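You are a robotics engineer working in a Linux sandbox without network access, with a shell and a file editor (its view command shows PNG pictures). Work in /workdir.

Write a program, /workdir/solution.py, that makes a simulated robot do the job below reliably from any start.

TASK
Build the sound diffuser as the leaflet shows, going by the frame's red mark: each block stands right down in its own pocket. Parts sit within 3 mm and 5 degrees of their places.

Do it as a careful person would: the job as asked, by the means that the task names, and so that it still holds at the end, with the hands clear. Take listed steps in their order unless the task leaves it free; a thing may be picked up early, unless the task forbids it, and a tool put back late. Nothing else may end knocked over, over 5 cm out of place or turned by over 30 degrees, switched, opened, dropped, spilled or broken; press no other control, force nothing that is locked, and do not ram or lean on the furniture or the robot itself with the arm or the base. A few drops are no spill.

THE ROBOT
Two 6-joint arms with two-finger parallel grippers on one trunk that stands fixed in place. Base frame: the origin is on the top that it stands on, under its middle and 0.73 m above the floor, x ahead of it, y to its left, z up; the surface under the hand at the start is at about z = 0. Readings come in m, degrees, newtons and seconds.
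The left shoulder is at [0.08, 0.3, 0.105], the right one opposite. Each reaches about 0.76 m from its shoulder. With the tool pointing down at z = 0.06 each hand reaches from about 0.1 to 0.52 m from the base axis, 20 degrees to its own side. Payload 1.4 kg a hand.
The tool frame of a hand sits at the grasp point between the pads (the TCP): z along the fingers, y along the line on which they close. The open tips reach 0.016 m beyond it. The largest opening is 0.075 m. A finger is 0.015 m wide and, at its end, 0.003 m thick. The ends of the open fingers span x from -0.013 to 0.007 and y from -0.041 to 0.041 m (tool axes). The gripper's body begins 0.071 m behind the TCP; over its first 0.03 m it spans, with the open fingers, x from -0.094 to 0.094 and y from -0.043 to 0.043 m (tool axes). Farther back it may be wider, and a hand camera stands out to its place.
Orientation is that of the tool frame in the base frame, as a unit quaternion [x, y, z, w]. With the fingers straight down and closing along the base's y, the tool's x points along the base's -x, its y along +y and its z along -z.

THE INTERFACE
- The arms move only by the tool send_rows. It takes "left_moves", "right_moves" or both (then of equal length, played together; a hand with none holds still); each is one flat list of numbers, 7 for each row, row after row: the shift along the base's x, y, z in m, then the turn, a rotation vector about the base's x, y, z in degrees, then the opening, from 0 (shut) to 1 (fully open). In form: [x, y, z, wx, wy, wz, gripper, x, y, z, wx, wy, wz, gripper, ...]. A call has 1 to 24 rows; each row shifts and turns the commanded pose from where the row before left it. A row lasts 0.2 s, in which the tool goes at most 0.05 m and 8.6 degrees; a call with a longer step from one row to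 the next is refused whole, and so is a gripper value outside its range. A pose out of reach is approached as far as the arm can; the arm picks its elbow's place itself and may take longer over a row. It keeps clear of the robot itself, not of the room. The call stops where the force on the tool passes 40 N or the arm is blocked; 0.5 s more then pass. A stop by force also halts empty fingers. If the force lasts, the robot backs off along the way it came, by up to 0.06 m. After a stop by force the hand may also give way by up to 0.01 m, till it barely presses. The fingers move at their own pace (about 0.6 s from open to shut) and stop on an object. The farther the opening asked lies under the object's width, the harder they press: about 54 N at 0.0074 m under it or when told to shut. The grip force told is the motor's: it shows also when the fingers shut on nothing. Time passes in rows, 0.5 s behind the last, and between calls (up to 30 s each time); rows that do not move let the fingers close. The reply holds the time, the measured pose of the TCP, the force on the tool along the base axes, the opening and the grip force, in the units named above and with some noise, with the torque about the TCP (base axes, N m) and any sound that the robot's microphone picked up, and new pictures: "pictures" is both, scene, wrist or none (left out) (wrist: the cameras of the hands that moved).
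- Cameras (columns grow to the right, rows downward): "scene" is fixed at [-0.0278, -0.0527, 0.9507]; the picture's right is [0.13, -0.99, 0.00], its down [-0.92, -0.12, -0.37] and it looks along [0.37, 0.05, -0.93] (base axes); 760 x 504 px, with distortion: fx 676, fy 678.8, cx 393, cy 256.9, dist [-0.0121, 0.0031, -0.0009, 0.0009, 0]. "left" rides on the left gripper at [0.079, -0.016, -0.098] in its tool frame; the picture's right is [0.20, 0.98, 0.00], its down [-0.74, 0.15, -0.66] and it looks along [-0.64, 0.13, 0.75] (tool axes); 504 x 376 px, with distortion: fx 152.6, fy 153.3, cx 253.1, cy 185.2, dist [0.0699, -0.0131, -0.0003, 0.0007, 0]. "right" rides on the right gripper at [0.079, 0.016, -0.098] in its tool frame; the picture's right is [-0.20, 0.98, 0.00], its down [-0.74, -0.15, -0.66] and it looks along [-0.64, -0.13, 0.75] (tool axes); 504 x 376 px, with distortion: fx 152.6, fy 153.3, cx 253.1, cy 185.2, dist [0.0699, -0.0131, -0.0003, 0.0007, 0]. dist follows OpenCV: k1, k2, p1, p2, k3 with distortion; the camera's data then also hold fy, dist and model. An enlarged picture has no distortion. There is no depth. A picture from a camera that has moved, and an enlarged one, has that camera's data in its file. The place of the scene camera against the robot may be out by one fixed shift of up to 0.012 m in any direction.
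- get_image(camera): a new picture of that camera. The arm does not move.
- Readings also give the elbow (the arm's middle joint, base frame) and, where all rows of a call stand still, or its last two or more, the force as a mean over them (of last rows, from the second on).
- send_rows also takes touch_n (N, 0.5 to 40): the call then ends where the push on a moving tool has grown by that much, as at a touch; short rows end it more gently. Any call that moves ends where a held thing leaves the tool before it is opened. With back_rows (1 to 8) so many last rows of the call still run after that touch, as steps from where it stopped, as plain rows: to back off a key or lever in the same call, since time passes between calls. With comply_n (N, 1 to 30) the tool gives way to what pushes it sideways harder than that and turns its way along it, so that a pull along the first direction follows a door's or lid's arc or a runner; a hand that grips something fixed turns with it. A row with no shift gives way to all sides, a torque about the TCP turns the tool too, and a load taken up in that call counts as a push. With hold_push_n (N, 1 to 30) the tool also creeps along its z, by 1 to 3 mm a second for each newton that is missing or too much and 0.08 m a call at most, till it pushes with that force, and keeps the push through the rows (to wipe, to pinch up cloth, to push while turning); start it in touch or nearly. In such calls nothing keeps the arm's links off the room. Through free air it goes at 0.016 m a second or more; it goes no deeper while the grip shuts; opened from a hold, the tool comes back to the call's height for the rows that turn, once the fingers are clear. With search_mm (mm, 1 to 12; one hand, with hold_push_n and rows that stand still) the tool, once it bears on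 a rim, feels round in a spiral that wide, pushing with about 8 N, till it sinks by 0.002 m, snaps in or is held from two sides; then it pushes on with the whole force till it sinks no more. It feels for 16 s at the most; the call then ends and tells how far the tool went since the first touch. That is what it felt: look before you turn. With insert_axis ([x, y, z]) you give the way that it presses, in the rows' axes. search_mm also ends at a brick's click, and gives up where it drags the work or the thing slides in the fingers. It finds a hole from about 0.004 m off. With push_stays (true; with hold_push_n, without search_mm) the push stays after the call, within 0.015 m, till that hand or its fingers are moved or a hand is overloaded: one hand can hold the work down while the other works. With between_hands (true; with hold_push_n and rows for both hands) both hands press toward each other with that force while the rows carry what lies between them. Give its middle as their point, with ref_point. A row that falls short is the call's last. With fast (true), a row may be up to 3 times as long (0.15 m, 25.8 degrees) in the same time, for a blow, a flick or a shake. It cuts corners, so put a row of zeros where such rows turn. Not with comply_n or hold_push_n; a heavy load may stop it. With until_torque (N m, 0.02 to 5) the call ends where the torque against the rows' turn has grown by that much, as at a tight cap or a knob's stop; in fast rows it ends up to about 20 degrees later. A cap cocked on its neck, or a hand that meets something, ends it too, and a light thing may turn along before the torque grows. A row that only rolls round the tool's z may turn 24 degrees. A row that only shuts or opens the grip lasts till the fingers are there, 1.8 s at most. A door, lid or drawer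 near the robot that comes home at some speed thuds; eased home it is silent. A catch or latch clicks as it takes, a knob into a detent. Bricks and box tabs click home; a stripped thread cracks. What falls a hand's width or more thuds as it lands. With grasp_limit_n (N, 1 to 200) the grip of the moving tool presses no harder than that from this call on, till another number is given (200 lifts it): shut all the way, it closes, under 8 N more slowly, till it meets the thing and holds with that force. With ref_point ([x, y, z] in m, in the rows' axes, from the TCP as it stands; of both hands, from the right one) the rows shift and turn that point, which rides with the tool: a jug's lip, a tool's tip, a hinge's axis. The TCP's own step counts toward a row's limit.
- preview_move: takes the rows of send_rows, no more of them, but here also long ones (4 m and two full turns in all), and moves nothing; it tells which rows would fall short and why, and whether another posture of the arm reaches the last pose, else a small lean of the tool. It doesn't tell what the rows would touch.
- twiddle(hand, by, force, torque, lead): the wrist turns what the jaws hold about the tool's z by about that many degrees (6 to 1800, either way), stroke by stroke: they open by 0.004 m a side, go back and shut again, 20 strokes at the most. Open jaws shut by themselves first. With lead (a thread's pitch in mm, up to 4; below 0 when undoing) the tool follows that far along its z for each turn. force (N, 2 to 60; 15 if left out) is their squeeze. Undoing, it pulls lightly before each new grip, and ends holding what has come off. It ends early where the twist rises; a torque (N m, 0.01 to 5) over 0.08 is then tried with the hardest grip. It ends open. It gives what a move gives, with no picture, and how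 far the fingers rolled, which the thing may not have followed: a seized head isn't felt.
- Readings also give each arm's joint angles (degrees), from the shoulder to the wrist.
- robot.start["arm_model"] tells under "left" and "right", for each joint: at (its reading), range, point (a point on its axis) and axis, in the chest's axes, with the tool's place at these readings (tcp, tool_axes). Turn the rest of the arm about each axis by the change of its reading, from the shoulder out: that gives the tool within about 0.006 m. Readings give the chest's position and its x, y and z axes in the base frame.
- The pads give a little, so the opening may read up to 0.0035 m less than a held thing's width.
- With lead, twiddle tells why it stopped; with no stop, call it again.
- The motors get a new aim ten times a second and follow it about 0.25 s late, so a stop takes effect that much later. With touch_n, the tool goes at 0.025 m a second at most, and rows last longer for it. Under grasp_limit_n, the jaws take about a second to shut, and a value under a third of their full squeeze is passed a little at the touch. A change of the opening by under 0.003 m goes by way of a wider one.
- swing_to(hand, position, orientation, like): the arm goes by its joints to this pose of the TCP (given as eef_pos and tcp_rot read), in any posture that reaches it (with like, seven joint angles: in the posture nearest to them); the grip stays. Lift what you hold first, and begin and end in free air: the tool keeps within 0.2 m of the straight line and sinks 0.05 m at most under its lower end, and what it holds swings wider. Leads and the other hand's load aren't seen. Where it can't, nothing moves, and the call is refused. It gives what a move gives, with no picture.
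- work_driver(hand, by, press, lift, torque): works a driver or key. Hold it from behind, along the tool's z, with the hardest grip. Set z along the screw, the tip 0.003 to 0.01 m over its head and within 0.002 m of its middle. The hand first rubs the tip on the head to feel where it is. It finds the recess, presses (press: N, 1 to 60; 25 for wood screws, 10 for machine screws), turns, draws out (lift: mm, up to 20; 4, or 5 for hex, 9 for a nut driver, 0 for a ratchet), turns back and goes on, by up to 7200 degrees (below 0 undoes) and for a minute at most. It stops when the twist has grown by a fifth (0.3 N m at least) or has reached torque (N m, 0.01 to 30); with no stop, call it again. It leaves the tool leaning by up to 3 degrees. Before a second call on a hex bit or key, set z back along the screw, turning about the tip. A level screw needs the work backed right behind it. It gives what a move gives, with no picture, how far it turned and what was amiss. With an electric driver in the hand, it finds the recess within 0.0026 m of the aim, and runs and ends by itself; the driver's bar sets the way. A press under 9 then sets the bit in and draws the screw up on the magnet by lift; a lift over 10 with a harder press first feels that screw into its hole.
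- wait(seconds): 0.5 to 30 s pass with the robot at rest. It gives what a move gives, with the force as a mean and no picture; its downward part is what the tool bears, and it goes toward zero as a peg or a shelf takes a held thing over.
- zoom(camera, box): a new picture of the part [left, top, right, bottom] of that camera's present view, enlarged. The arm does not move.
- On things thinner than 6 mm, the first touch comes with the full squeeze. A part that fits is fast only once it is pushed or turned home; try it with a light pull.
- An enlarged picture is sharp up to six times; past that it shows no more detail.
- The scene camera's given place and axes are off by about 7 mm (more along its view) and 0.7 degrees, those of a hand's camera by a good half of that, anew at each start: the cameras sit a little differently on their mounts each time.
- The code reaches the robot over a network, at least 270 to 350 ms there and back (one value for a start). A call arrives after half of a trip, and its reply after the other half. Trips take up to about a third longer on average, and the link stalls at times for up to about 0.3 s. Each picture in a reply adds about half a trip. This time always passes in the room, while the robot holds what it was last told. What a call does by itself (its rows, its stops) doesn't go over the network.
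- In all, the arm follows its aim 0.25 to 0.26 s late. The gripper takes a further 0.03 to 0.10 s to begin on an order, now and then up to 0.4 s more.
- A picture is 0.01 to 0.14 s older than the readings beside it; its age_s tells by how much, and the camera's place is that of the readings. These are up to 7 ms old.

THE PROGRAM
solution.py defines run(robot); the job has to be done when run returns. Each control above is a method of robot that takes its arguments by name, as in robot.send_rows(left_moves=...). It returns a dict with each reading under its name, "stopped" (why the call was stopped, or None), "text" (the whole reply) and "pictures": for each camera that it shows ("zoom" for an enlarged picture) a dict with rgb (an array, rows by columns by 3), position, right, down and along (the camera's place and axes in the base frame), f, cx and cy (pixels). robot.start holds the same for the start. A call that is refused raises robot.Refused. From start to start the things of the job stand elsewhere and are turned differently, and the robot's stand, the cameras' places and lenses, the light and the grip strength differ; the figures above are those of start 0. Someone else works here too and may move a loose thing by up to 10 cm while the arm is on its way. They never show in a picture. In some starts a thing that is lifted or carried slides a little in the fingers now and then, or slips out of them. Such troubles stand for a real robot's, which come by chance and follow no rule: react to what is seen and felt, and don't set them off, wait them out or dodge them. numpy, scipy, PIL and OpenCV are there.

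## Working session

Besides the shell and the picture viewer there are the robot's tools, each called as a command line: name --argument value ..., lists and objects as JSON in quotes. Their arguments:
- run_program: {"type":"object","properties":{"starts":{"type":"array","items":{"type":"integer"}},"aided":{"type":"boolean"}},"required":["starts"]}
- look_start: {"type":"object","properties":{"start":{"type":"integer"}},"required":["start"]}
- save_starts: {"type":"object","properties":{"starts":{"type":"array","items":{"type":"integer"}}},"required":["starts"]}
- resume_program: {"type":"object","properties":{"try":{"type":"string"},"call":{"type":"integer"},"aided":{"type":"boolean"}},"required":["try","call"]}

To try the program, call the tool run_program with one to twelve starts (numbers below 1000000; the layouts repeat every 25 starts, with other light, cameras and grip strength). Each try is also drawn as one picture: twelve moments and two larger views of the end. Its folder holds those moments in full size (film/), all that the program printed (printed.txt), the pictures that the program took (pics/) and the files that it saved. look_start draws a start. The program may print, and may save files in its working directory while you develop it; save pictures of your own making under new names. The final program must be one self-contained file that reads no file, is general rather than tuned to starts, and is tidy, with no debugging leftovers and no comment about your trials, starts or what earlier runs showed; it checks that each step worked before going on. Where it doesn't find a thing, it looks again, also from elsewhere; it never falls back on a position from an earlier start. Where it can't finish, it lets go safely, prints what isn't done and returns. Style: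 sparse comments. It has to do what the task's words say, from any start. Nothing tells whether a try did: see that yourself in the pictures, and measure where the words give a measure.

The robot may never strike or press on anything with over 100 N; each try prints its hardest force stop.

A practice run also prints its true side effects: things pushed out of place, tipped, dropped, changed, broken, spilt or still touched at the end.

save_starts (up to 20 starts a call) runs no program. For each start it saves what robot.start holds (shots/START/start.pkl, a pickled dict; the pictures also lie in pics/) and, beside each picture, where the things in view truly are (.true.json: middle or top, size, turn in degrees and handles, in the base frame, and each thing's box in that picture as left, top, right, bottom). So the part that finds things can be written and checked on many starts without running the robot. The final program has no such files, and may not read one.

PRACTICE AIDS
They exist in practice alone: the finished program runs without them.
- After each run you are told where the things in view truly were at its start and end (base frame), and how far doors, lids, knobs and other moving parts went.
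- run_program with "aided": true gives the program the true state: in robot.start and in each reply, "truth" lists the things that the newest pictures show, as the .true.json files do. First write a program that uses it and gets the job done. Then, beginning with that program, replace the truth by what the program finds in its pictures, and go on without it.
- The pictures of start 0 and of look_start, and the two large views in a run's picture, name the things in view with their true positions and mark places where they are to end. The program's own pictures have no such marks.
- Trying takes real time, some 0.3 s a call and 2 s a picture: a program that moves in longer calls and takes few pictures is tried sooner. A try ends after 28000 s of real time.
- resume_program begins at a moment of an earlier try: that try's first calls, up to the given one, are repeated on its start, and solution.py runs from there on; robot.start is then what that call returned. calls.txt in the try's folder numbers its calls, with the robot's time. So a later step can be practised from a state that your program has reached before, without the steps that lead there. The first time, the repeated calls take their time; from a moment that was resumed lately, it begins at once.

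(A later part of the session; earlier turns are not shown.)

run_program --starts '[13019,14020,15021,16022,17023,18024,19000,20002,21003,22007,23012,24017]' --aided true

```text
start 13019: the program ran to its end; ended at 704 s after 416 calls; force stops 0; side effects: none; picture: runs/026_start13019/film.png
truly, at the start (base frame, m): diffuser frame middle [0.359, 0.042, 0.016], turned -85.0 degrees; short block middle [0.146, -0.175, 0.015], turned -73.0 degrees; short block middle [0.171, 0.132, 0.015], turned -130.0 degrees; short block middle [0.475, 0.286, 0.015], turned -94.0 degrees; short block middle [0.383, 0.193, 0.015], turned -95.0 degrees; medium block middle [0.381, -0.184, 0.028], turned -80.0 degrees; medium block middle [0.288, -0.148, 0.028], turned -106.0 degrees; medium block middle [0.152, 0.305, 0.028], turned 8.0 degrees; medium block middle [0.241, -0.25, 0.028], turned -94.0 degrees; long block middle [0.461, -0.144, 0.04], turned -106.0 degrees; long block middle [0.311, 0.198, 0.04], turned -73.0 degrees; long block middle [0.282, 0.303, 0.04], turned -79.0 degrees; long block middle [0.313, -0.299, 0.04], turned -126.0 degrees; extra long block middle [0.472, -0.26, 0.053], turned -55.0 degrees; extra long block middle [0.093, -0.101, 0.053], turned -86.0 degrees; extra long block middle [0.458, 0.195, 0.053], turned -91.0 degrees
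truly, at the end (base frame, m): diffuser frame middle [0.359, 0.042, 0.016], turned -85.0 degrees; short block middle [0.389, -0.026, 0.033], turned -85.0 degrees; short block middle [0.291, 0.012, 0.033], turned -175.0 degrees; short block middle [0.427, 0.072, 0.033], turned -85.0 degrees; short block middle [0.329, 0.11, 0.033], turned -85.0 degrees; medium block middle [0.435, -0.021, 0.046], turned -85.0 degrees; medium block middle [0.282, 0.105, 0.046], turned -85.0 degrees; medium block middle [0.38, 0.067, 0.046], turned 5.0 degrees; medium block middle [0.337, 0.017, 0.046], turned -85.0 degrees; long block middle [0.287, 0.059, 0.058], turned -85.0 degrees; long block middle [0.423, 0.118, 0.058], turned -85.0 degrees; long block middle [0.342, -0.03, 0.058], turned -85.0 degrees; long block middle [0.384, 0.021, 0.058], turned -85.0 degrees; extra long block middle [0.333, 0.063, 0.071], turned 5.0 degrees; extra long block middle [0.296, -0.034, 0.071], turned -85.0 degrees; extra long block middle [0.431, 0.025, 0.071], turned -85.0 degrees
seated 16 calls 416 sim 704.1 real 868 cpu 83 troubles []

start 14020: the program ran to its end; ended at 704 s after 432 calls; force stops 0; side effects: none; picture: runs/026_start14020/film.png
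truly, at the start (base frame, m): diffuser frame middle [0.28, -0.369, 0.016], turned -102.0 degrees; short block middle [0.083, -0.529, 0.015], turned -18.0 degrees; short block middle [0.164, -0.2, 0.015], turned -87.0 degrees; short block middle [0.381, -0.057, 0.015], turned -98.0 degrees; short block middle [0.452, -0.275, 0.015], turned -94.0 degrees; medium block middle [0.376, -0.55, 0.028], turned -80.0 degrees; medium block middle [0.301, -0.553, 0.028], turned -84.0 degrees; medium block middle [0.202, -0.131, 0.028], turned -36.0 degrees; medium block middle [0.256, -0.655, 0.028], turned -112.0 degrees; long block middle [0.446, -0.477, 0.04], turned -91.0 degrees; long block middle [0.309, -0.199, 0.04], turned -97.0 degrees; long block middle [0.302, -0.109, 0.04], turned -93.0 degrees; long block middle [0.369, -0.687, 0.04], turned 137.0 degrees; extra long block middle [0.468, -0.621, 0.053], turned -91.0 degrees; extra long block middle [0.176, -0.617, 0.053], turned -120.0 degrees; extra long block middle [0.456, -0.203, 0.053], turned -111.0 degrees
truly, at the end (base frame, m): diffuser frame middle [0.28, -0.369, 0.016], turned -102.0 degrees; short block middle [0.271, -0.296, 0.033], turned 79.0 degrees; short block middle [0.206, -0.378, 0.033], turned 168.0 degrees; short block middle [0.289, -0.443, 0.033], turned 168.0 degrees; short block middle [0.353, -0.361, 0.033], turned -102.0 degrees; medium block middle [0.307, -0.351, 0.046], turned -12.0 degrees; medium block middle [0.226, -0.286, 0.046], turned -12.0 degrees; medium block middle [0.334, -0.453, 0.046], turned -102.0 degrees; medium block middle [0.252, -0.387, 0.046], turned -102.0 degrees; long block middle [0.363, -0.315, 0.058], turned -102.0 degrees; long block middle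 [0.216, -0.332, 0.058], turned -102.0 degrees; long block middle [0.242, -0.434, 0.058], turned 168.0 degrees; long block middle [0.298, -0.397, 0.058], turned 168.0 degrees; extra long block middle [0.317, -0.305, 0.071], turned -102.0 degrees; extra long block middle [0.197, -0.424, 0.071], turned -102.0 degrees; extra long block middle [0.262, -0.342, 0.071], turned -101.0 degrees
seated 16 calls 432 sim 703.8 real 886 cpu 83 troubles ['short block: a block is not where it was']

start 15021: the program ran to its end; ended at 748 s after 448 calls; force stops 0; side effects: none; picture: runs/026_start15021/film.png
truly, at the start (base frame, m): diffuser frame middle [0.314, -0.053, 0.016], turned -92.0 degrees; short block middle [0.069, -0.111, 0.015], turned 11.0 degrees; short block middle [0.151, -0.009, 0.015], turned -117.0 degrees; short block middle [0.521, 0.197, 0.015], turned 96.0 degrees; short block middle [0.474, 0.004, 0.015], turned -93.0 degrees; medium block middle [0.37, -0.255, 0.028], turned -116.0 degrees; medium block middle [0.284, -0.222, 0.028], turned -85.0 degrees; medium block middle [0.12, 0.089, 0.028], turned -144.0 degrees; medium block middle [0.287, -0.302, 0.028], turned -61.0 degrees; long block middle [0.441, -0.206, 0.04], turned -79.0 degrees; long block middle [0.313, 0.108, 0.04], turned -83.0 degrees; long block middle [0.3, 0.172, 0.04], turned -98.0 degrees; long block middle [0.394, -0.338, 0.04], turned 79.0 degrees; extra long block middle [0.459, -0.299, 0.053], turned -98.0 degrees; extra long block middle [0.217, -0.315, 0.053], turned -75.0 degrees; extra long block middle [0.473, 0.074, 0.053], turned 38.0 degrees
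truly, at the end (base frame, m): diffuser frame middle [0.312, -0.053, 0.016], turned -92.0 degrees; short block middle [0.383, -0.033, 0.033], turned -2.0 degrees; short block middle [0.333, -0.125, 0.033], turned 178.0 degrees; short block middle [0.292, 0.018, 0.033], turned 88.0 degrees; short block middle [0.242, -0.074, 0.033], turned -92.0 degrees; medium block middle [0.288, -0.076, 0.046], turned -92.0 degrees; medium block middle [0.38, -0.126, 0.046], turned -92.0 degrees; medium block middle [0.337, -0.031, 0.046], turned -92.0 degrees; medium block middle [0.245, 0.019, 0.046], turned -92.0 degrees; long block middle [0.244, -0.027, 0.058], turned -2.0 degrees; long block middle [0.385, 0.014, 0.058], turned -92.0 degrees; long block middle [0.335, -0.078, 0.058], turned -93.0 degrees; long block middle [0.286, -0.123, 0.058], turned 88.0 degrees; extra long block middle [0.382, -0.08, 0.071], turned -92.0 degrees; extra long block middle [0.29, -0.029, 0.071], turned -2.0 degrees; extra long block middle [0.24, -0.121, 0.071], turned -2.0 degrees
seated 16 calls 448 sim 748.0 real 958 cpu 103 troubles []

start 16022: the program ran to its end; ended at 240 s after 112 calls; force stops 0; side effects: none; picture: runs/026_start16022/film.png
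truly, at the start (base frame, m): diffuser frame middle [0.346, -0.001, 0.016], turned -92.0 degrees; short block middle [0.124, -0.063, 0.015], turned -134.0 degrees; short block middle [0.157, 0.017, 0.015], turned -122.0 degrees; short block middle [0.575, 0.243, 0.015], turned -146.0 degrees; short block middle [0.38, 0.153, 0.015], turned -101.0 degrees; medium block middle [0.367, -0.182, 0.028], turned -93.0 degrees; medium block middle [0.266, -0.18, 0.028], turned -82.0 degrees; medium block middle [0.24, 0.247, 0.028], turned 6.0 degrees; medium block middle [0.306, -0.293, 0.028], turned -79.0 degrees; long block middle [0.459, -0.191, 0.04], turned -68.0 degrees; long block middle [0.29, 0.158, 0.04], turned -65.0 degrees; long block middle [0.303, 0.231, 0.04], turned -86.0 degrees; long block middle [0.379, -0.294, 0.04], turned -86.0 degrees; extra long block middle [0.46, -0.296, 0.053], turned -61.0 degrees; extra long block middle [0.118, -0.17, 0.053], turned -130.0 degrees; extra long block middle [0.461, 0.17, 0.053], turned -88.0 degrees
truly, at the end (base frame, m): diffuser frame middle [0.346, -0.001, 0.016], turned -92.0 degrees; short block middle [0.367, -0.072, 0.033], turned 179.0 degrees; short block middle [0.275, -0.023, 0.033], turned 178.0 degrees; short block middle [0.575, 0.243, 0.015], turned -146.0 degrees; short block middle [0.324, 0.07, 0.033], turned -92.0 degrees; medium block middle [0.367, -0.182, 0.028], turned -93.0 degrees; medium block middle [0.266, -0.18, 0.028], turned -82.0 degrees; medium block middle [0.24, 0.247, 0.028], turned 6.0 degrees; medium block middle [0.306, -0.293, 0.028], turned -79.0 degrees; long block middle [0.459, -0.191, 0.04], turned -68.0 degrees; long block middle [0.29, 0.158, 0.04],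 turned -65.0 degrees; long block middle [0.303, 0.231, 0.04], turned -86.0 degrees; long block middle [0.379, -0.294, 0.04], turned -86.0 degrees; extra long block middle [0.46, -0.296, 0.053], turned -61.0 degrees; extra long block middle [0.118, -0.17, 0.053], turned -130.0 degrees; extra long block middle [0.461, 0.17, 0.053], turned -88.0 degrees
seated 3 calls 112 sim 240.0 real 328 cpu 42 troubles ['Blocks that are not in their pockets: short, medium, m']

start 17023: the program ran to its end; ended at 736 s after 442 calls; force stops 0; side effects: none; picture: runs/026_start17023/film.png
truly, at the start (base frame, m): diffuser frame middle [0.278, -0.309, 0.016], turned -93.0 degrees; short block middle [0.069, -0.474, 0.015], turned -65.0 degrees; short block middle [0.16, -0.107, 0.015], turned -111.0 degrees; short block middle [0.375, -0.072, 0.015], turned -77.0 degrees; short block middle [0.328, -0.155, 0.015], turned -91.0 degrees; medium block middle [0.321, -0.464, 0.028], turned -100.0 degrees; medium block middle [0.188, -0.469, 0.028], turned -80.0 degrees; medium block middle [0.069, -0.095, 0.028], turned -35.0 degrees; medium block middle [0.244, -0.594, 0.028], turned -100.0 degrees; long block middle [0.408, -0.462, 0.04], turned -85.0 degrees; long block middle [0.246, -0.157, 0.04], turned -80.0 degrees; long block middle [0.212, -0.039, 0.04], turned -101.0 degrees; long block middle [0.311, -0.57, 0.04], turned -87.0 degrees; extra long block middle [0.45, -0.553, 0.053], turned -104.0 degrees; extra long block middle [0.172, -0.6, 0.053], turned -76.0 degrees; extra long block middle [0.396, -0.147, 0.053], turned 19.0 degrees
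truly, at the end (base frame, m): diffuser frame middle [0.278, -0.309, 0.016], turned -93.0 degrees; short block middle [0.207, -0.329, 0.033], turned -3.0 degrees; short block middle [0.298, -0.38, 0.033], turned 177.0 degrees; short block middle [0.258, -0.237, 0.033], turned -93.0 degrees; short block middle [0.349, -0.289, 0.033], turned -93.0 degrees; medium block middle [0.345, -0.382, 0.046], turned -93.0 degrees; medium block middle [0.211, -0.236, 0.046], turned -3.0 degrees; medium block middle [0.303, -0.287, 0.046], turned 177.0 degrees; medium block middle [0.254, -0.331, 0.046], turned -94.0 degrees; long block middle [0.301, -0.334, 0.058], turned -93.0 degrees; long block middle [0.209, -0.282, 0.058], turned -92.0 degrees; long block middle [0.252, -0.378, 0.058], turned 177.0 degrees; long block middle [0.352, -0.242, 0.058], turned -3.0 degrees; extra long block middle [0.205, -0.376, 0.071], turned -93.0 degrees; extra long block middle [0.257, -0.285, 0.071], turned -3.0 degrees; extra long block middle [0.305, -0.24, 0.071], turned -3.0 degrees
seated 16 calls 442 sim 736.3 real 931 cpu 97 troubles []

start 18024: the program ran to its end; ended at 676 s after 404 calls; force stops 0; side effects: none; picture: runs/026_start18024/film.png
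truly, at the start (base frame, m): diffuser frame middle [0.324, -0.073, 0.016], turned -91.0 degrees; short block middle [0.168, -0.086, 0.015], turned -52.0 degrees; short block middle [0.122, 0.039, 0.015], turned -164.0 degrees; short block middle [0.398, 0.104, 0.015], turned -71.0 degrees; medium block middle [0.369, -0.242, 0.028], turned -113.0 degrees; medium block middle [0.267, -0.236, 0.028], turned -123.0 degrees; medium block middle [0.112, 0.127, 0.028], turned -68.0 degrees; medium block middle [0.291, -0.337, 0.028], turned -103.0 degrees; long block middle [0.439, -0.234, 0.04], turned -16.0 degrees; long block middle [0.303, 0.09, 0.04], turned -76.0 degrees; long block middle [0.271, 0.176, 0.04], turned -97.0 degrees; long block middle [0.37, -0.31, 0.04], turned -88.0 degrees; extra long block middle [0.45, -0.358, 0.053], turned -101.0 degrees; extra long block middle [0.199, -0.315, 0.053], turned -117.0 degrees; extra long block middle [0.47, 0.108, 0.053], turned -83.0 degrees; extra long block middle [0.374, 0.181, 0.053], turned -75.0 degrees
truly, at the end (base frame, m): diffuser frame middle [0.324, -0.073, 0.016], turned -91.0 degrees; short block middle [0.303, -0.002, 0.033], turned -1.0 degrees; short block middle [0.254, -0.095, 0.033], turned 179.0 degrees; short block middle [0.347, -0.144, 0.033], turned 89.0 degrees; short block middle [0.395, -0.051, 0.033], turned -91.0 degrees; medium block middle [0.3, -0.096, 0.046], turned -91.0 degrees; medium block middle [0.256, -0.002, 0.046], turned -91.0 degrees; medium block middle [0.348, -0.05, 0.046], turned -1.0 degrees; medium block middle [0.393, -0.145, 0.046], turned -91.0 degrees; long block middle [0.3, -0.143, 0.058], turned -1.0 degrees; long block middle [0.396, -0.004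, 0.058], turned -91.0 degrees; long block middle [0.347, -0.097, 0.058], turned -91.0 degrees; long block middle [0.255, -0.049, 0.058], turned -1.0 degrees; extra long block middle [0.253, -0.142, 0.071], turned -91.0 degrees; extra long block middle [0.394, -0.098, 0.071], turned -91.0 degrees; extra long block middle [0.301, -0.049, 0.071], turned -92.0 degrees
seated 16 calls 404 sim 676.2 real 830 cpu 71 troubles []

start 19000: the program ran to its end; ended at 746 s after 450 calls; force stops 0; side effects: none; picture: runs/026_start19000/film.png
truly, at the start (base frame, m): diffuser frame middle [0.275, 0.037, 0.016], turned -89.0 degrees; short block middle [0.177, -0.158, 0.015], turned -58.0 degrees; short block middle [0.113, 0.113, 0.015], turned -77.0 degrees; short block middle [0.413, 0.343, 0.015], turned -94.0 degrees; short block middle [0.436, 0.119, 0.015], turned -107.0 degrees; medium block middle [0.458, -0.029, 0.028], turned -91.0 degrees; medium block middle [0.394, -0.152, 0.028], turned -103.0 degrees; medium block middle [0.157, 0.288, 0.028], turned -114.0 degrees; medium block middle [0.312, -0.253, 0.028], turned -77.0 degrees; long block middle [0.474, -0.106, 0.04], turned 72.0 degrees; long block middle [0.316, 0.208, 0.04], turned -95.0 degrees; long block middle [0.323, 0.301, 0.04], turned -107.0 degrees; long block middle [0.393, -0.256, 0.04], turned -102.0 degrees; extra long block middle [0.482, -0.246, 0.053], turned -96.0 degrees; extra long block middle [0.231, -0.254, 0.053], turned -70.0 degrees; extra long block middle [0.448, 0.197, 0.053], turned 27.0 degrees
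truly, at the end (base frame, m): diffuser frame middle [0.275, 0.037, 0.016], turned -89.0 degrees; short block middle [0.3, -0.033, 0.033], turned -89.0 degrees; short block middle [0.25, 0.107, 0.033], turned 1.0 degrees; short block middle [0.205, 0.012, 0.033], turned -179.0 degrees; short block middle [0.345, 0.062, 0.033], turned -89.0 degrees; medium block middle [0.298, 0.061, 0.046], turned -89.0 degrees; medium block middle [0.347, -0.031, 0.046], turned -89.0 degrees; medium block middle [0.203, 0.105, 0.046], turned -179.0 degrees; medium block middle [0.252, 0.014, 0.046], turned -89.0 degrees; long block middle [0.299, 0.014, 0.058], turned 91.0 degrees; long block middle [0.343, 0.109, 0.058], turned -89.0 degrees; long block middle [0.253, -0.033, 0.058], turned -179.0 degrees; long block middle [0.204, 0.059, 0.058], turned 1.0 degrees; extra long block middle [0.345, 0.015, 0.071], turned -89.0 degrees; extra long block middle [0.207, -0.035, 0.071], turned 2.0 degrees; extra long block middle [0.296, 0.108, 0.071], turned 1.0 degrees
seated 16 calls 450 sim 746.0 real 924 cpu 84 troubles ['short block: a block is not where it was', 'medium block: it has slid in the fingers']

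start 20002: the program ran to its end; ended at 729 s after 435 calls; force stops 0; side effects: none; picture: runs/026_start20002/film.png
truly, at the start (base frame, m): diffuser frame middle [0.299, 0.031, 0.016], turned -86.0 degrees; short block middle [0.163, -0.139, 0.015], turned -96.0 degrees; short block middle [0.133, 0.14, 0.015], turned -82.0 degrees; short block middle [0.436, 0.28, 0.015], turned 71.0 degrees; short block middle [0.375, 0.183, 0.015], turned -92.0 degrees; medium block middle [0.364, -0.169, 0.028], turned -104.0 degrees; medium block middle [0.279, -0.144, 0.028], turned -94.0 degrees; medium block middle [0.146, 0.283, 0.028], turned -169.0 degrees; medium block middle [0.237, -0.25, 0.028], turned -48.0 degrees; long block middle [0.456, -0.108, 0.04], turned -86.0 degrees; long block middle [0.292, 0.187, 0.04], turned -96.0 degrees; long block middle [0.257, 0.316, 0.04], turned -74.0 degrees; long block middle [0.404, -0.275, 0.04], turned 159.0 degrees; extra long block middle [0.462, -0.201, 0.053], turned -100.0 degrees; extra long block middle [0.147, -0.216, 0.053], turned -77.0 degrees; extra long block middle [0.46, 0.198, 0.053], turned -97.0 degrees
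truly, at the end (base frame, m): diffuser frame middle [0.299, 0.031, 0.016], turned -86.0 degrees; short block middle [0.327, -0.038, 0.033], turned -86.0 degrees; short block middle [0.23, 0.003, 0.033], turned -87.0 degrees; short block middle [0.367, 0.058, 0.033], turned 4.0 degrees; short block middle [0.271, 0.099, 0.033], turned -87.0 degrees; medium block middle [0.277, 0.006, 0.046], turned -86.0 degrees; medium block middle [0.373, -0.035, 0.046], turned -86.0 degrees; medium block middle [0.225, 0.096, 0.046], turned -176.0 degrees; medium block middle [0.32, 0.056, 0.046], turned 4.0 degrees; long block middle [0.323, 0.009, 0.058], turned -86.0 degrees; long block middle [0.365, 0.105, 0.058], turned -86.0 degrees; long block middle [0.28, -0.041, 0.058], turned -177.0 degrees; long block middle [0.227, 0.05, 0.058], turned -176.0 degrees; extra long block middle [0.233, -0.044, 0.071], turned -86.0 degrees; extra long block middle [0.37, 0.012, 0.071], turned -87.0 degrees; extra long block middle [0.318, 0.102, 0.071], turned -87.0 degrees
seated 16 calls 435 sim 729.2 real 897 cpu 84 troubles ['short block: stopped in row 9 (left hand): the held th']

start 21003: the program ran to its end; ended at 1007 s after 584 calls; force stops 0; side effects: none; picture: runs/026_start21003/film.png
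truly, at the start (base frame, m): diffuser frame middle [0.369, 0.029, 0.016], turned -100.0 degrees; short block middle [0.193, -0.081, 0.015], turned 100.0 degrees; short block middle [0.124, 0.17, 0.015], turned -48.0 degrees; short block middle [0.556, 0.283, 0.015], turned 3.0 degrees; short block middle [0.381, 0.193, 0.015], turned -98.0 degrees; medium block middle [0.372, -0.139, 0.028], turned -65.0 degrees; medium block middle [0.268, -0.138, 0.028], turned -117.0 degrees; medium block middle [0.228, 0.272, 0.028], turned -71.0 degrees; medium block middle [0.246, -0.233, 0.028], turned -94.0 degrees; long block middle [0.47, -0.176, 0.04], turned -96.0 degrees; long block middle [0.289, 0.202, 0.04], turned -67.0 degrees; long block middle [0.331, 0.295, 0.04], turned 21.0 degrees; long block middle [0.376, -0.22, 0.04], turned -100.0 degrees; extra long block middle [0.442, -0.27, 0.053], turned -106.0 degrees; extra long block middle [0.127, -0.072, 0.053], turned 8.0 degrees; extra long block middle [0.454, 0.196, 0.053], turned -75.0 degrees
truly, at the end (base frame, m): diffuser frame middle [0.368, 0.029, 0.016], turned -100.0 degrees; short block middle [0.38, -0.044, 0.033], turned 80.0 degrees; short block middle [0.295, 0.018, 0.033], turned -10.0 degrees; short block middle [0.358, 0.101, 0.033], turned -10.0 degrees; short block middle [0.442, 0.039, 0.033], turned -100.0 degrees; medium block middle [0.312, 0.11, 0.046], turned -10.0 degrees; medium block middle [0.341, 0.009, 0.046], turned -100.0 degrees; medium block middle [0.396, 0.048, 0.046], turned 170.0 degrees; medium block middle [0.426, -0.052, 0.046], turned -100.0 degrees; long block middle [0.388, 0.002, 0.058], turned -100.0 degrees; long block middle [0.334, -0.036, 0.058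], turned -100.0 degrees; long block middle [0.45, 0.085, 0.058], turned -10.0 degrees; long block middle [0.303, 0.063, 0.058], turned -100.0 degrees; extra long block middle [0.434, -0.006, 0.071], turned -100.0 degrees; extra long block middle [0.404, 0.094, 0.071], turned 80.0 degrees; extra long block middle [0.35, 0.055, 0.071], turned -100.0 degrees
seated 16 calls 584 sim 1006.9 real 1206 cpu 134 troubles ['medium block: stopped in row 7 (left hand): the held t', 'long block: it has slid in the fingers', 'long block: stopped in row 7 (left hand): the held thi', 'long block: it has slid in the fingers']

start 22007: the program ran to its end; ended at 848 s after 501 calls; force stops 0; side effects: none; picture: runs/026_start22007/film.png
truly, at the start (base frame, m): diffuser frame middle [0.335, 0.029, 0.016], turned -88.0 degrees; short block middle [0.174, -0.022, 0.015], turned 136.0 degrees; short block middle [0.263, 0.223, 0.015], turned -80.0 degrees; short block middle [0.518, 0.302, 0.015], turned -178.0 degrees; short block middle [0.368, 0.231, 0.015], turned -78.0 degrees; medium block middle [0.394, -0.162, 0.028], turned -60.0 degrees; medium block middle [0.294, -0.141, 0.028], turned -127.0 degrees; medium block middle [0.19, 0.311, 0.028], turned 110.0 degrees; medium block middle [0.306, -0.228, 0.028], turned -94.0 degrees; long block middle [0.468, -0.115, 0.04], turned -94.0 degrees; long block middle [0.175, 0.112, 0.04], turned -86.0 degrees; long block middle [0.312, 0.31, 0.04], turned 27.0 degrees; long block middle [0.379, -0.277, 0.04], turned -166.0 degrees; extra long block middle [0.478, -0.252, 0.053], turned -96.0 degrees; extra long block middle [0.204, -0.222, 0.053], turned -89.0 degrees; extra long block middle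 [0.457, 0.204, 0.053], turned -68.0 degrees
truly, at the end (base frame, m): diffuser frame middle [0.335, 0.029, 0.016], turned -88.0 degrees; short block middle [0.31, 0.098, 0.033], turned -178.0 degrees; short block middle [0.404, 0.054, 0.033], turned -88.0 degrees; short block middle [0.266, 0.003, 0.033], turned -178.0 degrees; short block middle [0.361, -0.04, 0.033], turned -88.0 degrees; medium block middle [0.358, 0.053, 0.046], turned 2.0 degrees; medium block middle [0.263, 0.097, 0.046], turned -88.0 degrees; medium block middle [0.313, 0.005, 0.046], turned 2.0 degrees; medium block middle [0.407, -0.039, 0.046], turned -88.0 degrees; long block middle [0.314, -0.042, 0.058], turned -88.0 degrees; long block middle [0.264, 0.05, 0.058], turned -88.0 degrees; long block middle [0.404, 0.101, 0.058], turned 2.0 degrees; long block middle [0.359, 0.006, 0.058], turned -88.0 degrees; extra long block middle [0.356, 0.1, 0.071], turned -88.0 degrees; extra long block middle [0.312, 0.052, 0.071], turned -88.0 degrees; extra long block middle [0.406, 0.008, 0.071], turned -178.0 degrees
seated 16 calls 501 sim 847.9 real 1104 cpu 136 troubles ['extra long block: it has slid in the fingers']

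start 23012: the program ran to its end; ended at 824 s after 490 calls; force stops 0; side effects: none; picture: runs/026_start23012/film.png
truly, at the start (base frame, m): diffuser frame middle [0.238, -0.028, 0.016], turned -92.0 degrees; short block middle [0.063, -0.078, 0.015], turned 106.0 degrees; short block middle [0.138, 0.137, 0.015], turned -55.0 degrees; short block middle [0.413, 0.249, 0.015], turned -91.0 degrees; short block middle [0.325, 0.14, 0.015], turned -97.0 degrees; medium block middle [0.344, -0.206, 0.028], turned -78.0 degrees; medium block middle [0.265, -0.188, 0.028], turned -130.0 degrees; medium block middle [0.172, 0.244, 0.028], turned -107.0 degrees; medium block middle [0.155, -0.29, 0.028], turned -75.0 degrees; long block middle [0.395, -0.138, 0.04], turned -80.0 degrees; long block middle [0.252, 0.16, 0.04], turned -78.0 degrees; long block middle [0.255, 0.255, 0.04], turned -71.0 degrees; long block middle [0.361, -0.297, 0.04], turned -96.0 degrees; extra long block middle [0.444, -0.291, 0.053], turned -115.0 degrees; extra long block middle [0.084, -0.145, 0.053], turned -87.0 degrees; extra long block middle [0.402, 0.072, 0.053], turned -81.0 degrees
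truly, at the end (base frame, m): diffuser frame middle [0.238, -0.028, 0.016], turned -92.0 degrees; short block middle [0.167, -0.048, 0.033], turned 87.0 degrees; short block middle [0.309, -0.007, 0.033], turned -2.0 degrees; short block middle [0.218, 0.043, 0.033], turned -92.0 degrees; short block middle [0.258, -0.099, 0.033], turned -93.0 degrees; medium block middle [0.17, 0.045, 0.046], turned -2.0 degrees; medium block middle [0.305, -0.101, 0.046], turned -92.0 degrees; medium block middle [0.262, -0.005, 0.046], turned 178.0 degrees; medium block middle [0.214, -0.05, 0.046], turned -2.0 degrees; long block middle [0.169, -0.002, 0.058], turned -2.0 degrees; long block middle [0.26, -0.052, 0.058], turned 178.0 degrees; long block middle [0.212, -0.097, 0.058], turned -93.0 degrees; long block middle [0.311, 0.04, 0.058], turned -2.0 degrees; extra long block middle [0.307, -0.054, 0.071], turned -92.0 degrees; extra long block middle [0.264, 0.041, 0.071], turned -92.0 degrees; extra long block middle [0.216, -0.003, 0.071], turned -92.0 degrees
seated 16 calls 490 sim 823.8 real 1020 cpu 93 troubles ['long block: a block is not where it was', 'long block: stopped in row 17 (left hand): the held th', 'extra long block: a block is not where it was', 'extra long block: a block is not where it was']

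start 24017: the program ran to its end; ended at 708 s after 427 calls; force stops 0; side effects: none; picture: runs/026_start24017/film.png
truly, at the start (base frame, m): diffuser frame middle [0.319, -0.066, 0.016], turned -90.0 degrees; short block middle [0.215, -0.217, 0.015], turned 22.0 degrees; short block middle [0.154, -0.021, 0.015], turned -85.0 degrees; short block middle [0.491, 0.193, 0.015], turned -92.0 degrees; short block middle [0.368, 0.088, 0.015], turned -89.0 degrees; medium block middle [0.463, -0.142, 0.028], turned -98.0 degrees; medium block middle [0.164, -0.142, 0.028], turned -120.0 degrees; medium block middle [0.118, 0.154, 0.028], turned -55.0 degrees; medium block middle [0.301, -0.223, 0.028], turned -79.0 degrees; long block middle [0.471, -0.27, 0.04], turned -90.0 degrees; long block middle [0.294, 0.102, 0.04], turned -105.0 degrees; long block middle [0.304, 0.192, 0.04], turned -102.0 degrees; long block middle [0.375, -0.303, 0.04], turned -103.0 degrees; extra long block middle [0.428, -0.375, 0.053], turned -86.0 degrees; extra long block middle [0.217, -0.325, 0.053], turned -76.0 degrees; extra long block middle [0.448, 0.084, 0.053], turned -140.0 degrees
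truly, at the end (base frame, m): diffuser frame middle [0.319, -0.066, 0.016], turned -90.0 degrees; short block middle [0.389, -0.043, 0.033], turned -1.0 degrees; short block middle [0.296, 0.004, 0.033], turned -90.0 degrees; short block middle [0.249, -0.089, 0.033], turned -91.0 degrees; short block middle [0.343, -0.136, 0.033], turned -90.0 degrees; medium block middle [0.342, -0.043, 0.046], turned -90.0 degrees; medium block middle [0.25, 0.005, 0.046], turned -90.0 degrees; medium block middle [0.389, -0.137, 0.046], turned 180.0 degrees; medium block middle [0.296, -0.089, 0.046], turned -91.0 degrees; long block middle [0.249, -0.042, 0.058], turned 0.0 degrees; long block middle [0.39, 0.004, 0.058], turned -90.0 degrees; long block middle [0.343, -0.089, 0.058], turned -90.0 degrees; long block middle [0.296, -0.136, 0.058], turned -90.0 degrees; extra long block middle [0.249, -0.136, 0.071], turned 0.0 degrees; extra long block middle [0.389, -0.09, 0.071], turned 0.0 degrees; extra long block middle [0.296, -0.042, 0.071], turned 179.0 degrees
seated 16 calls 427 sim 708.2 real 901 cpu 80 troubles ['extra long block: stopped in row 7 (right hand): the h']
```

```bash
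cd /workdir && ls && cat runs/026_start16022/log.txt | cut -c1-220 | head -120
```

```text
a.txt
b.txt
build.sh
dev.py
dry.py
fake.py
m.png
o1.txt
o2.txt
pics
replay.py
runs
self.pkl
shots
solution.py
solution_012.py
src
src_012
src_014
src_021
src_022
src_024
start0
t1.py
t10.py
t11.py
t12.py
t13.py
t14.py
t15.py
t16.py
t17.py
t18.py
t19.py
t2.py
t20.py
t21.py
t22.py
t23.py
t24.py
t3.py
t30.py
t31.py
t32.py
t33.py
t34.py
t4.py
t40.py
t41.py
t42.py
t43.py
t44.py
t45.py
t46.py
t47.py
t48.py
t49.py
t5.py
t50.py
t51.py
t52.py
t53.py
t54.py
t55.py
t56.py
t57.py
t58.py
t59.py
t6.py
t60.py
t61.py
t62.py
t63.py
t64.py
t65.py
t66.py
t67.py
t68.py
t69.py
t7.py
t70.py
t71.py
t72.py
t73.py
t74.py
t75.py
t76.py
t77.py
t78.py
t79.py
t8.py
t9.py
tmp
tools.py
tro.sh
      see fingers True 0.86/0.90 [-2.8, -4.5, 1.9] [0.1, -0.3, -0.4]
  #1 t3 l 10   tcp [296.0, 363.0, 271.0] miss [0.4, 0.1, 0.7] F [0.0, 0.1, 0.0] gap 0.075 
      see fingers True 0.88/0.87 [-0.3, -1.7, 2.4] [-0.3, -0.3, 0.1]
  #2 t6 r 10   tcp [297.0, -364.0, 268.0] miss [1.5, -0.5, -2.0] F [-0.2, 0.9, -0.1] gap 0.075 
FIND FRAME ()
  #5 t14 r 27   tcp [265.0, 24.0, 259.0] miss [0.8, -1.2, 1.8] F [0.3, 0.2, 0.7] gap 0.075 
  #6 look r f 310 drift [0.9, -1.2, 0.0]
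      see frame True 0.68/0.94 [4.2, 1.7, -8.7] [2.0, 3.1, -2.6]
  #8 t23 r 31   tcp [278.0, 40.0, 245.0] miss [-1.4, 2.5, 1.1] F [-0.9, -0.6, -1.8] gap 0.075 
  #9 look r f 375 drift [0.5, 0.1, 0.3]
      see frame True 0.74/0.91 0.74/0.91 [-5.2, 4.8, -3.3] [0.6, 0.6, 0.5]
  #10 t26 r 10   tcp [412.0, -135.0, 262.0] miss [0.2, 1.3, -0.9] F [-0.1, 0.4, 0.8] gap 0.075 
  #11 look r f 364 drift [1.0, 0.2, 0.6]
      see frame True 0.68/0.91 0.69/0.91 [0.5, 2.0, 1.7] [-0.3, -0.2, 0.2]
  #12 t29 r 8   tcp [379.0, -323.0, 234.0] miss [-3.0, -1.4, 0.2] F [-0.6, 0.4, -1.5] gap 0.075 
  #13 look r f 324 drift [1.1, -0.3, 0.2]
      see frame True 0.68/0.95 0.68/0.94 [-1.6, -2.3, -1.1] [-0.4, 0.0, 0.1]
  #15 t39 r 35   tcp [251.0, -274.0, 250.0] miss [-0.3, 0.9, -1.7] F [0.7, -0.6, 0.4] gap 0.075 
  #16 look r f 294 drift [0.5, -1.2, -0.4]
      see frame True 0.74/0.77 0.73/0.77 [-1.6, -4.5, -6.8] [-1.0, 0.5, -0.3]
  #18 t47 r 28   tcp [102.0, -50.0, 235.0] miss [-1.6, 0.2, 0.1] F [0.2, -1.0, 0.2] gap 0.075 
  #19 look r f 311 drift [-0.1, 0.4, 0.3]
      see frame True 0.69/0.83 0.72/0.82 [-4.1, 3.8, -2.9] [0.1, 0.6, 0.3]
  #20 t51 r 13   tcp [293.0, -373.0, 269.0] miss [1.0, 1.0, -2.0] F [-0.1, 1.1, -0.6] gap 0.075 
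  #21 t55 l 16   tcp [373.0, 76.0, 285.0] miss [0.2, 0.0, 0.4] F [2.4, -0.3, 1.6] gap 0.075 
  #22 look l f 351 drift [-0.3, 0.4, -0.3]
      see frame True 0.68/0.94 0.68/0.94 [-9.6, 2.0, 3.9] [0.2, 1.5, 0.7]
  #23 t58 l 5   tcp [374.0, 124.0, 211.0] miss [0.6, -2.0, -0.3] F [-0.8, -0.4, -0.7] gap 0.075 
  #24 look l f 314 drift [-0.2, 0.4, -0.4]
      see frame True 0.62/0.92 0.63/0.92 [2.1, 2.6, -0.4] [-0.4, 0.0, 0.4]
  #26 t68 l 38   tcp [236.0, 214.0, 266.0] miss [0.4, 0.5, 1.0] F [1.0, 0.9, -0.5] gap 0.075 
  #27 look l f 302 drift [-0.3, 0.1, -0.3]
      see frame True 0.59/0.84 0.59/0.84 [1.0, 5.4, -5.2] [0.3, 0.2, 0.3]
  #29 t79 l 42   tcp [426.0, 330.0, 230.0] miss [-1.1, 1.3, -1.3] F [-0.1, -0.6, 0.0] gap 0.075 
  #30 look l f 348 drift [-0.4, -0.2, -0.4]
      see frame True 0.60/0.89 0.62/0.89 [-3.2, 8.5, -8.1] [1.2, 0.0, -0.2]
  #31 t83 l 9   tcp [533.0, 264.0, 312.0] miss [1.5, 0.7, -1.1] F [0.7, 0.2, -0.6] gap 0.075 
  #32 look l f 478 drift [-0.8, 0.0, -1.0]
      see frame None [-0.0, -0.0, -0.0] [-0.0, -0.0, -0.0]
  #33 t86 l 9   tcp [446.0, 485.0, 297.0] miss [0.9, -2.8, 3.2] F [-0.7, -0.8, 0.4] gap 0.075 
  #34 look l f 452 drift [-0.7, -0.7, -0.4]
      see frame None [-0.0, -0.0, -0.0] [0.0, 0.0, 0.0]
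SEARCH None
      see b7 True 0.75/0.95 0.81/0.95 [1.3, 1.0, -2.1] [0.3, -0.3, -0.6]
      see b9 True 0.84/0.82 [-0.4, 2.5, -0.4] [-0.1, -0.0, -0.6]
      see b11 True 0.71/0.95 0.68/0.95 [2.6, 0.8, 0.4] [-0.0, -0.0, -1.3]
      see b4 True 0.82/0.77 [-4.1, 2.5, -2.9] [-0.0, 0.2, 1.9]
      see b7 True 0.79/0.89 [-1.7, -2.1, 2.2] [-0.5, 0.1, -0.3]
FOUND 12 faint [[464.0, 171.0, 52.0], [376.0, 232.0, 52.0], [464.0, 171.0, 52.0], [578.0, 240.0, 15.0]] leaflets [[516.0, -27.0], [463.0, 495.0]]
  #35 t100 l 10   tcp [506.0, 231.0, 191.0] miss [1.1, 4.1, 6.0] F [-0.3, 0.5, 0.1] gap 0.075 
  #36 look l f 345 drift [-0.7, -0.0, -0.3]
      see frame True 0.61/0.90 0.60/0.90 [0.2, -0.0, -0.4] [0.0, -0.1, 0.1]
      see b14 True 0.75/0.86 0.75/0.86 [1.3, 2.3, -0.2] [0.0, 0.0, 1.3]
      see b14 True 0.86/0.92 [0.2, -3.1, -0.4] [-0.2, 0.0, -0.7]
      see b14 True 0.75/0.93 [-1.4, 0.9, -2.0] [0.2, 0.2, -0.0]
FOUND 15 faint [[119.0, -171.0, 52.0]] leaflets [[516.0, -27.0], [463.0, 495.0]]
  #37 t112 l 17   tcp [299.0, 361.0, 269.0] miss [1.6, -2.2, -4.7] F [-0.1, -0.1, -0.4] gap 0.075 
  #39 t120 r 31   tcp [120.0, -83.0, 232.0] miss [-0.9, -0.9, 2.8] F [1.2, -0.1, -0.3] gap 0.075 
  #40 look r f 294 drift [1.2, -0.9, -0.2]
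      see frame True 0.78/0.97 [-1.0, 0.7, 0.8] [0.1, 0.1, 0.1]
FOUND 15 faint [[118.0, -171.0, 52.0]] leaflets [[516.0, -27.0], [463.0, 495.0]]
  #42 t130 r 33   tcp [106.0, -138.0, 176.0] miss [0.1, 1.3, 0.3] F [0.4, 0.3, 0.7] gap 0.075 
  #43 look r f 349 drift [-0.0, 0.3, 0.2]
      see frame True 0.83/0.97 [-1.8, -0.3, -2.3] [-0.1, 0.3, 0.0]
      see b12 True 0.87/0.94 [-1.2, 2.3, 0.9] [-0.1, 0.2, -0.0]
FOUND 16 faint [] leaflets [[516.0, -27.0], [463.0, 495.0]]
PICK right b2 [126.0, -63.0, 15.0] lean 0 q [81.0, 2.0, 124.0, 54.0, -3.0, -53.0] cost 0.2 cpu 31
  #47 t142 r 26   tcp [129.0, -69.0, 93.0] miss [-0.2, -2.6, -0.2] F [-1.0, 0.3, 0.1] gap 0.055 
  #48 look r f 331 drift [0.2, -1.2, 0.0]
      see frame None [-0.0, -0.0, -0.0] [-0.0, 0.0, -0.0]
  #49 t144 r 3   tcp [129.0, -66.0, 63.0] miss [-0.4, 1.1, -0.5] F [0.9, 3.2, 1.0] gap 0.055 
  #50 look r f 706 drift [0.1, -1.9, -0.5]
      see frame None [-0.0, -0.0, 0.0] [-0.0, 0.0, -0.0]
  #51 t147 r 3 {'touch_n': 12}  tcp [129.0, -65.0, 45.0] miss [-0.2, 1.7, 1.0] F [0.7, 1.0, 1.0] gap 0.055 
  #52 t148 r 2 {'touch_n': 12}  tcp [129.0, -66.0, 33.0] miss [-0.2, 0.4, -0.2] F [0.3, 0.1, 0.7] gap 0.055 
  #53 t149 r 3   tcp [129.0, -67.0, 33.0] miss [0.1, -0.6, -0.3] F [0.9, 0.7, 0.6] gap 0.041 
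PLACE (1, 3) q [39.0, 32.0, 81.0, 68.0, -3.0, -46.0] cost 1.7
  #54 t153 r 14   tcp [370.0, -80.0, 88.0] miss [-0.6, 0.4, -2.0] F [0.0, -0.3, -0.1] gap 0.041 foot [0.72, 0.48, 36.22] tilt [0.0, -0.2] yaw 0.1
  #55 look r f 413 drift [-0.3, -1.1, -0.1]
      see b2 True 0.74/0.85 0.74/0.85 0.75/0.85 [0.4, 0.5, 0.8] [0.7, 0.2, -0.2]
      see frame True 0.70/0.94 0.71/0.94 [-0.1, -1.2, 0.6] [0.1, -0.1, -0.0]
    => foot [-0.63, 1.36, 36.21] tilt [0.6, -0.6] yaw 0.0 held [-5.7, -0.4, 17.8]
  #56 t155 r 2 {'touch_n': 12}  tcp [369.0, -78.0, 86.0] miss [0.7, 2.3, 2.5] F [-0.4, 0.0, -0.2] gap 0.041 foot [0.36, 2.57, 34.48] tilt [0.3, -0.2] yaw 0.2
  #57 t157 r 2 {'touch_n': 12}  tcp [369.0, -82.0, 72.0] miss [0.1, -1.7, -1.5] F [4.2, 2.2, 0.7] gap 0.041 foot [0.11, -1.76, 20.53] tilt [0.1, 0.3] yaw -0.3
  #58 look r f 432 drift [-0.9, -0.5, -0.1]
      see b2 True 0.75/0.86 0.76/0.86 0.76/0.87 [0.0, 0.0, -0.0] [0.1, -0.0, -0.0]
      see frame True 0.73/0.95 0.74/0.95 [-0.4, -0.6, 0.7] [0.0, -0.1, 0.1]
    => foot [-0.59, -2.66, 20.1] tilt [0.2, 0.2] yaw -0.3 held [-5.8, -0.4, 17.8]
  #59 t159 r 2 {'touch_n': 12}  tcp [370.0, -79.0, 71.0] miss [1.4, 0.9, 0.7] F [0.9, 0.7, -0.2] gap 0.041 foot [1.55, 1.13, 19.81] tilt [-0.4, -0.2] yaw -0.2
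  #60 t160 r 2 {'touch_n': 12}  tcp [369.0, -80.0, 71.0] miss [0.3, 0.1, 0.7] F [-1.1, -0.4, -0.3] gap 0.041 foot [0.32, 0.17, 19.78] tilt [-0.1, 0.0] yaw 0.1
  #61 t162 r 3 {'touch_n': 8}  tcp [369.0, -78.0, 52.0] miss [0.6, 1.9, 1.3] F [0.4, -0.2, 1.1] gap 0.041 foot [0.71, 2.0, 0.38] tilt [-0.3, -0.1] yaw 0.1
  #62 look r f 415 drift [-0.6, -0.9, -0.3]
      see b2 True 0.67/0.79 0.78/0.79 [0.1, 0.6, -0.7] [0.6, -0.2, -0.3]
      see frame True 0.69/0.93 0.70/0.93 [-0.7, 0.1, 0.3] [-0.0, -0.1, 0.1]
    => foot [0.59, 1.28, -0.42] tilt [-0.4, -0.8] yaw -0.2 held [-6.4, -0.5, 18.5]
  #63 t164 r 3   tcp [369.0, -79.0, 51.0] miss [0.4, 0.9, -0.2] F [0.0, -0.7, 0.2] gap 0.049 foot [1.03, 2.14, -0.64] tilt [-0.5, -0.8] yaw -0.2
  #64 t166 r 7   tcp [368.0, -79.0, 99.0] miss [-1.3, -0.1, -2.6] F [-0.1, 0.1, -0.1] gap 0.049 
  #65 look r f 377 drift [-0.5, -0.9, 0.0]
      see frame True 0.65/0.95 0.66/0.95 [-0.5, -0.5, 1.6] [0.3, 0.1, 0.2]
SEATED b2 True [0.0, 0.1, -0.3] [0.1, 0.0]
PICK right b1 [160.0, 17.0, 15.0] lean 0 q [70.0, 23.0, 97.0, 60.0, -3.0, 15.0] cost 0.2 cpu 34
  #68 t171 r 9   tcp [158.0, 14.0, 93.0] miss [0.3, 1.2, -0.5] F [0.9, 0.5, 1.1] gap 0.055 
  #69 look r f 386 drift [-0.3, -1.1, 0.0]
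      see frame True 0.70/0.81 0.71/0.83 [0.4, -0.0, 0.9] [-0.1, -0.2, 0.0]
  #70 t173 r 4   tcp [158.0, 14.0, 69.0] miss [0.8, 1.8, 4.8] F [0.9, 0.5, 0.6] gap 0.055 
  #71 look r f 775 drift [-0.7, -1.0, 0.2]
      see frame None [-0.0, 0.0, 0.0] [-0.0, 0.0, -0.0]
  #72 t175 r 3 {'touch_n': 12}  tcp [158.0, 13.0, 44.0] miss [1.1, 0.7, -0.1] F [0.6, 0.4, 1.0] gap 0.055 
  #73 t177 r 2 {'touch_n': 12}  tcp [156.0, 13.0, 33.0] miss [-0.5, 0.1, -0.8] F [-0.1, -0.4, -0.1] gap 0.055 
  #74 t178 r 3   tcp [157.0, 13.0, 32.0] miss [0.8, 0.1, -0.8] F [-0.3, 0.9, 1.6] gap 0.041 
PLACE (3, 2) q [46.0, 24.0, 92.0, 64.0, -3.0, 50.0] cost 1.7
  #75 t182 r 17   tcp [274.0, -27.0, 89.0] miss [-0.0, -1.9, -1.1] F [-0.9, -0.4, -1.1] gap 0.041 foot [0.39, -2.28, 37.45] tilt [0.2, 0.0] yaw 0.1
  #76 look r f 413 drift [-0.5, -0.1, 0.1]
      see b1 True 0.75/0.88 [1.5, -0.8, 0.8] [-0.1, -0.2, 0.3]
      see frame True 0.75/0.92 [-0.0, -0.2, 0.2] [-0.2, -0.3, 0.0]
    => foot [1.14, -2.67, 37.75] tilt [0.4, -0.2] yaw 0.7 held [-6.2, -0.7, 16.6]
  #77 t184 r 2 {'touch_n': 12}  tcp [275.0, -24.0, 85.0] miss [2.8, -0.1, 2.0] F [-0.3, -0.1, 0.3] gap 0.041 foot [2.89, 0.11, 34.07] tilt [-0.3, -0.2] yaw -0.1
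  #78 t186 r 2 {'touch_n': 12}  tcp [271.0, -23.0, 73.0] miss [-1.0, 1.1, 0.2] F [0.1, -0.8, 0.3] gap 0.041 foot [-0.87, 1.24, 22.21] tilt [-0.2, -0.1] yaw 0.1
  #79 look r f 424 drift [-0.3, -0.2, -0.1]
      see b1 True 0.70/0.88 0.70/0.88 0.70/0.88 [0.0, -0.0, -0.0] [0.0, 0.0, 0.0]
```

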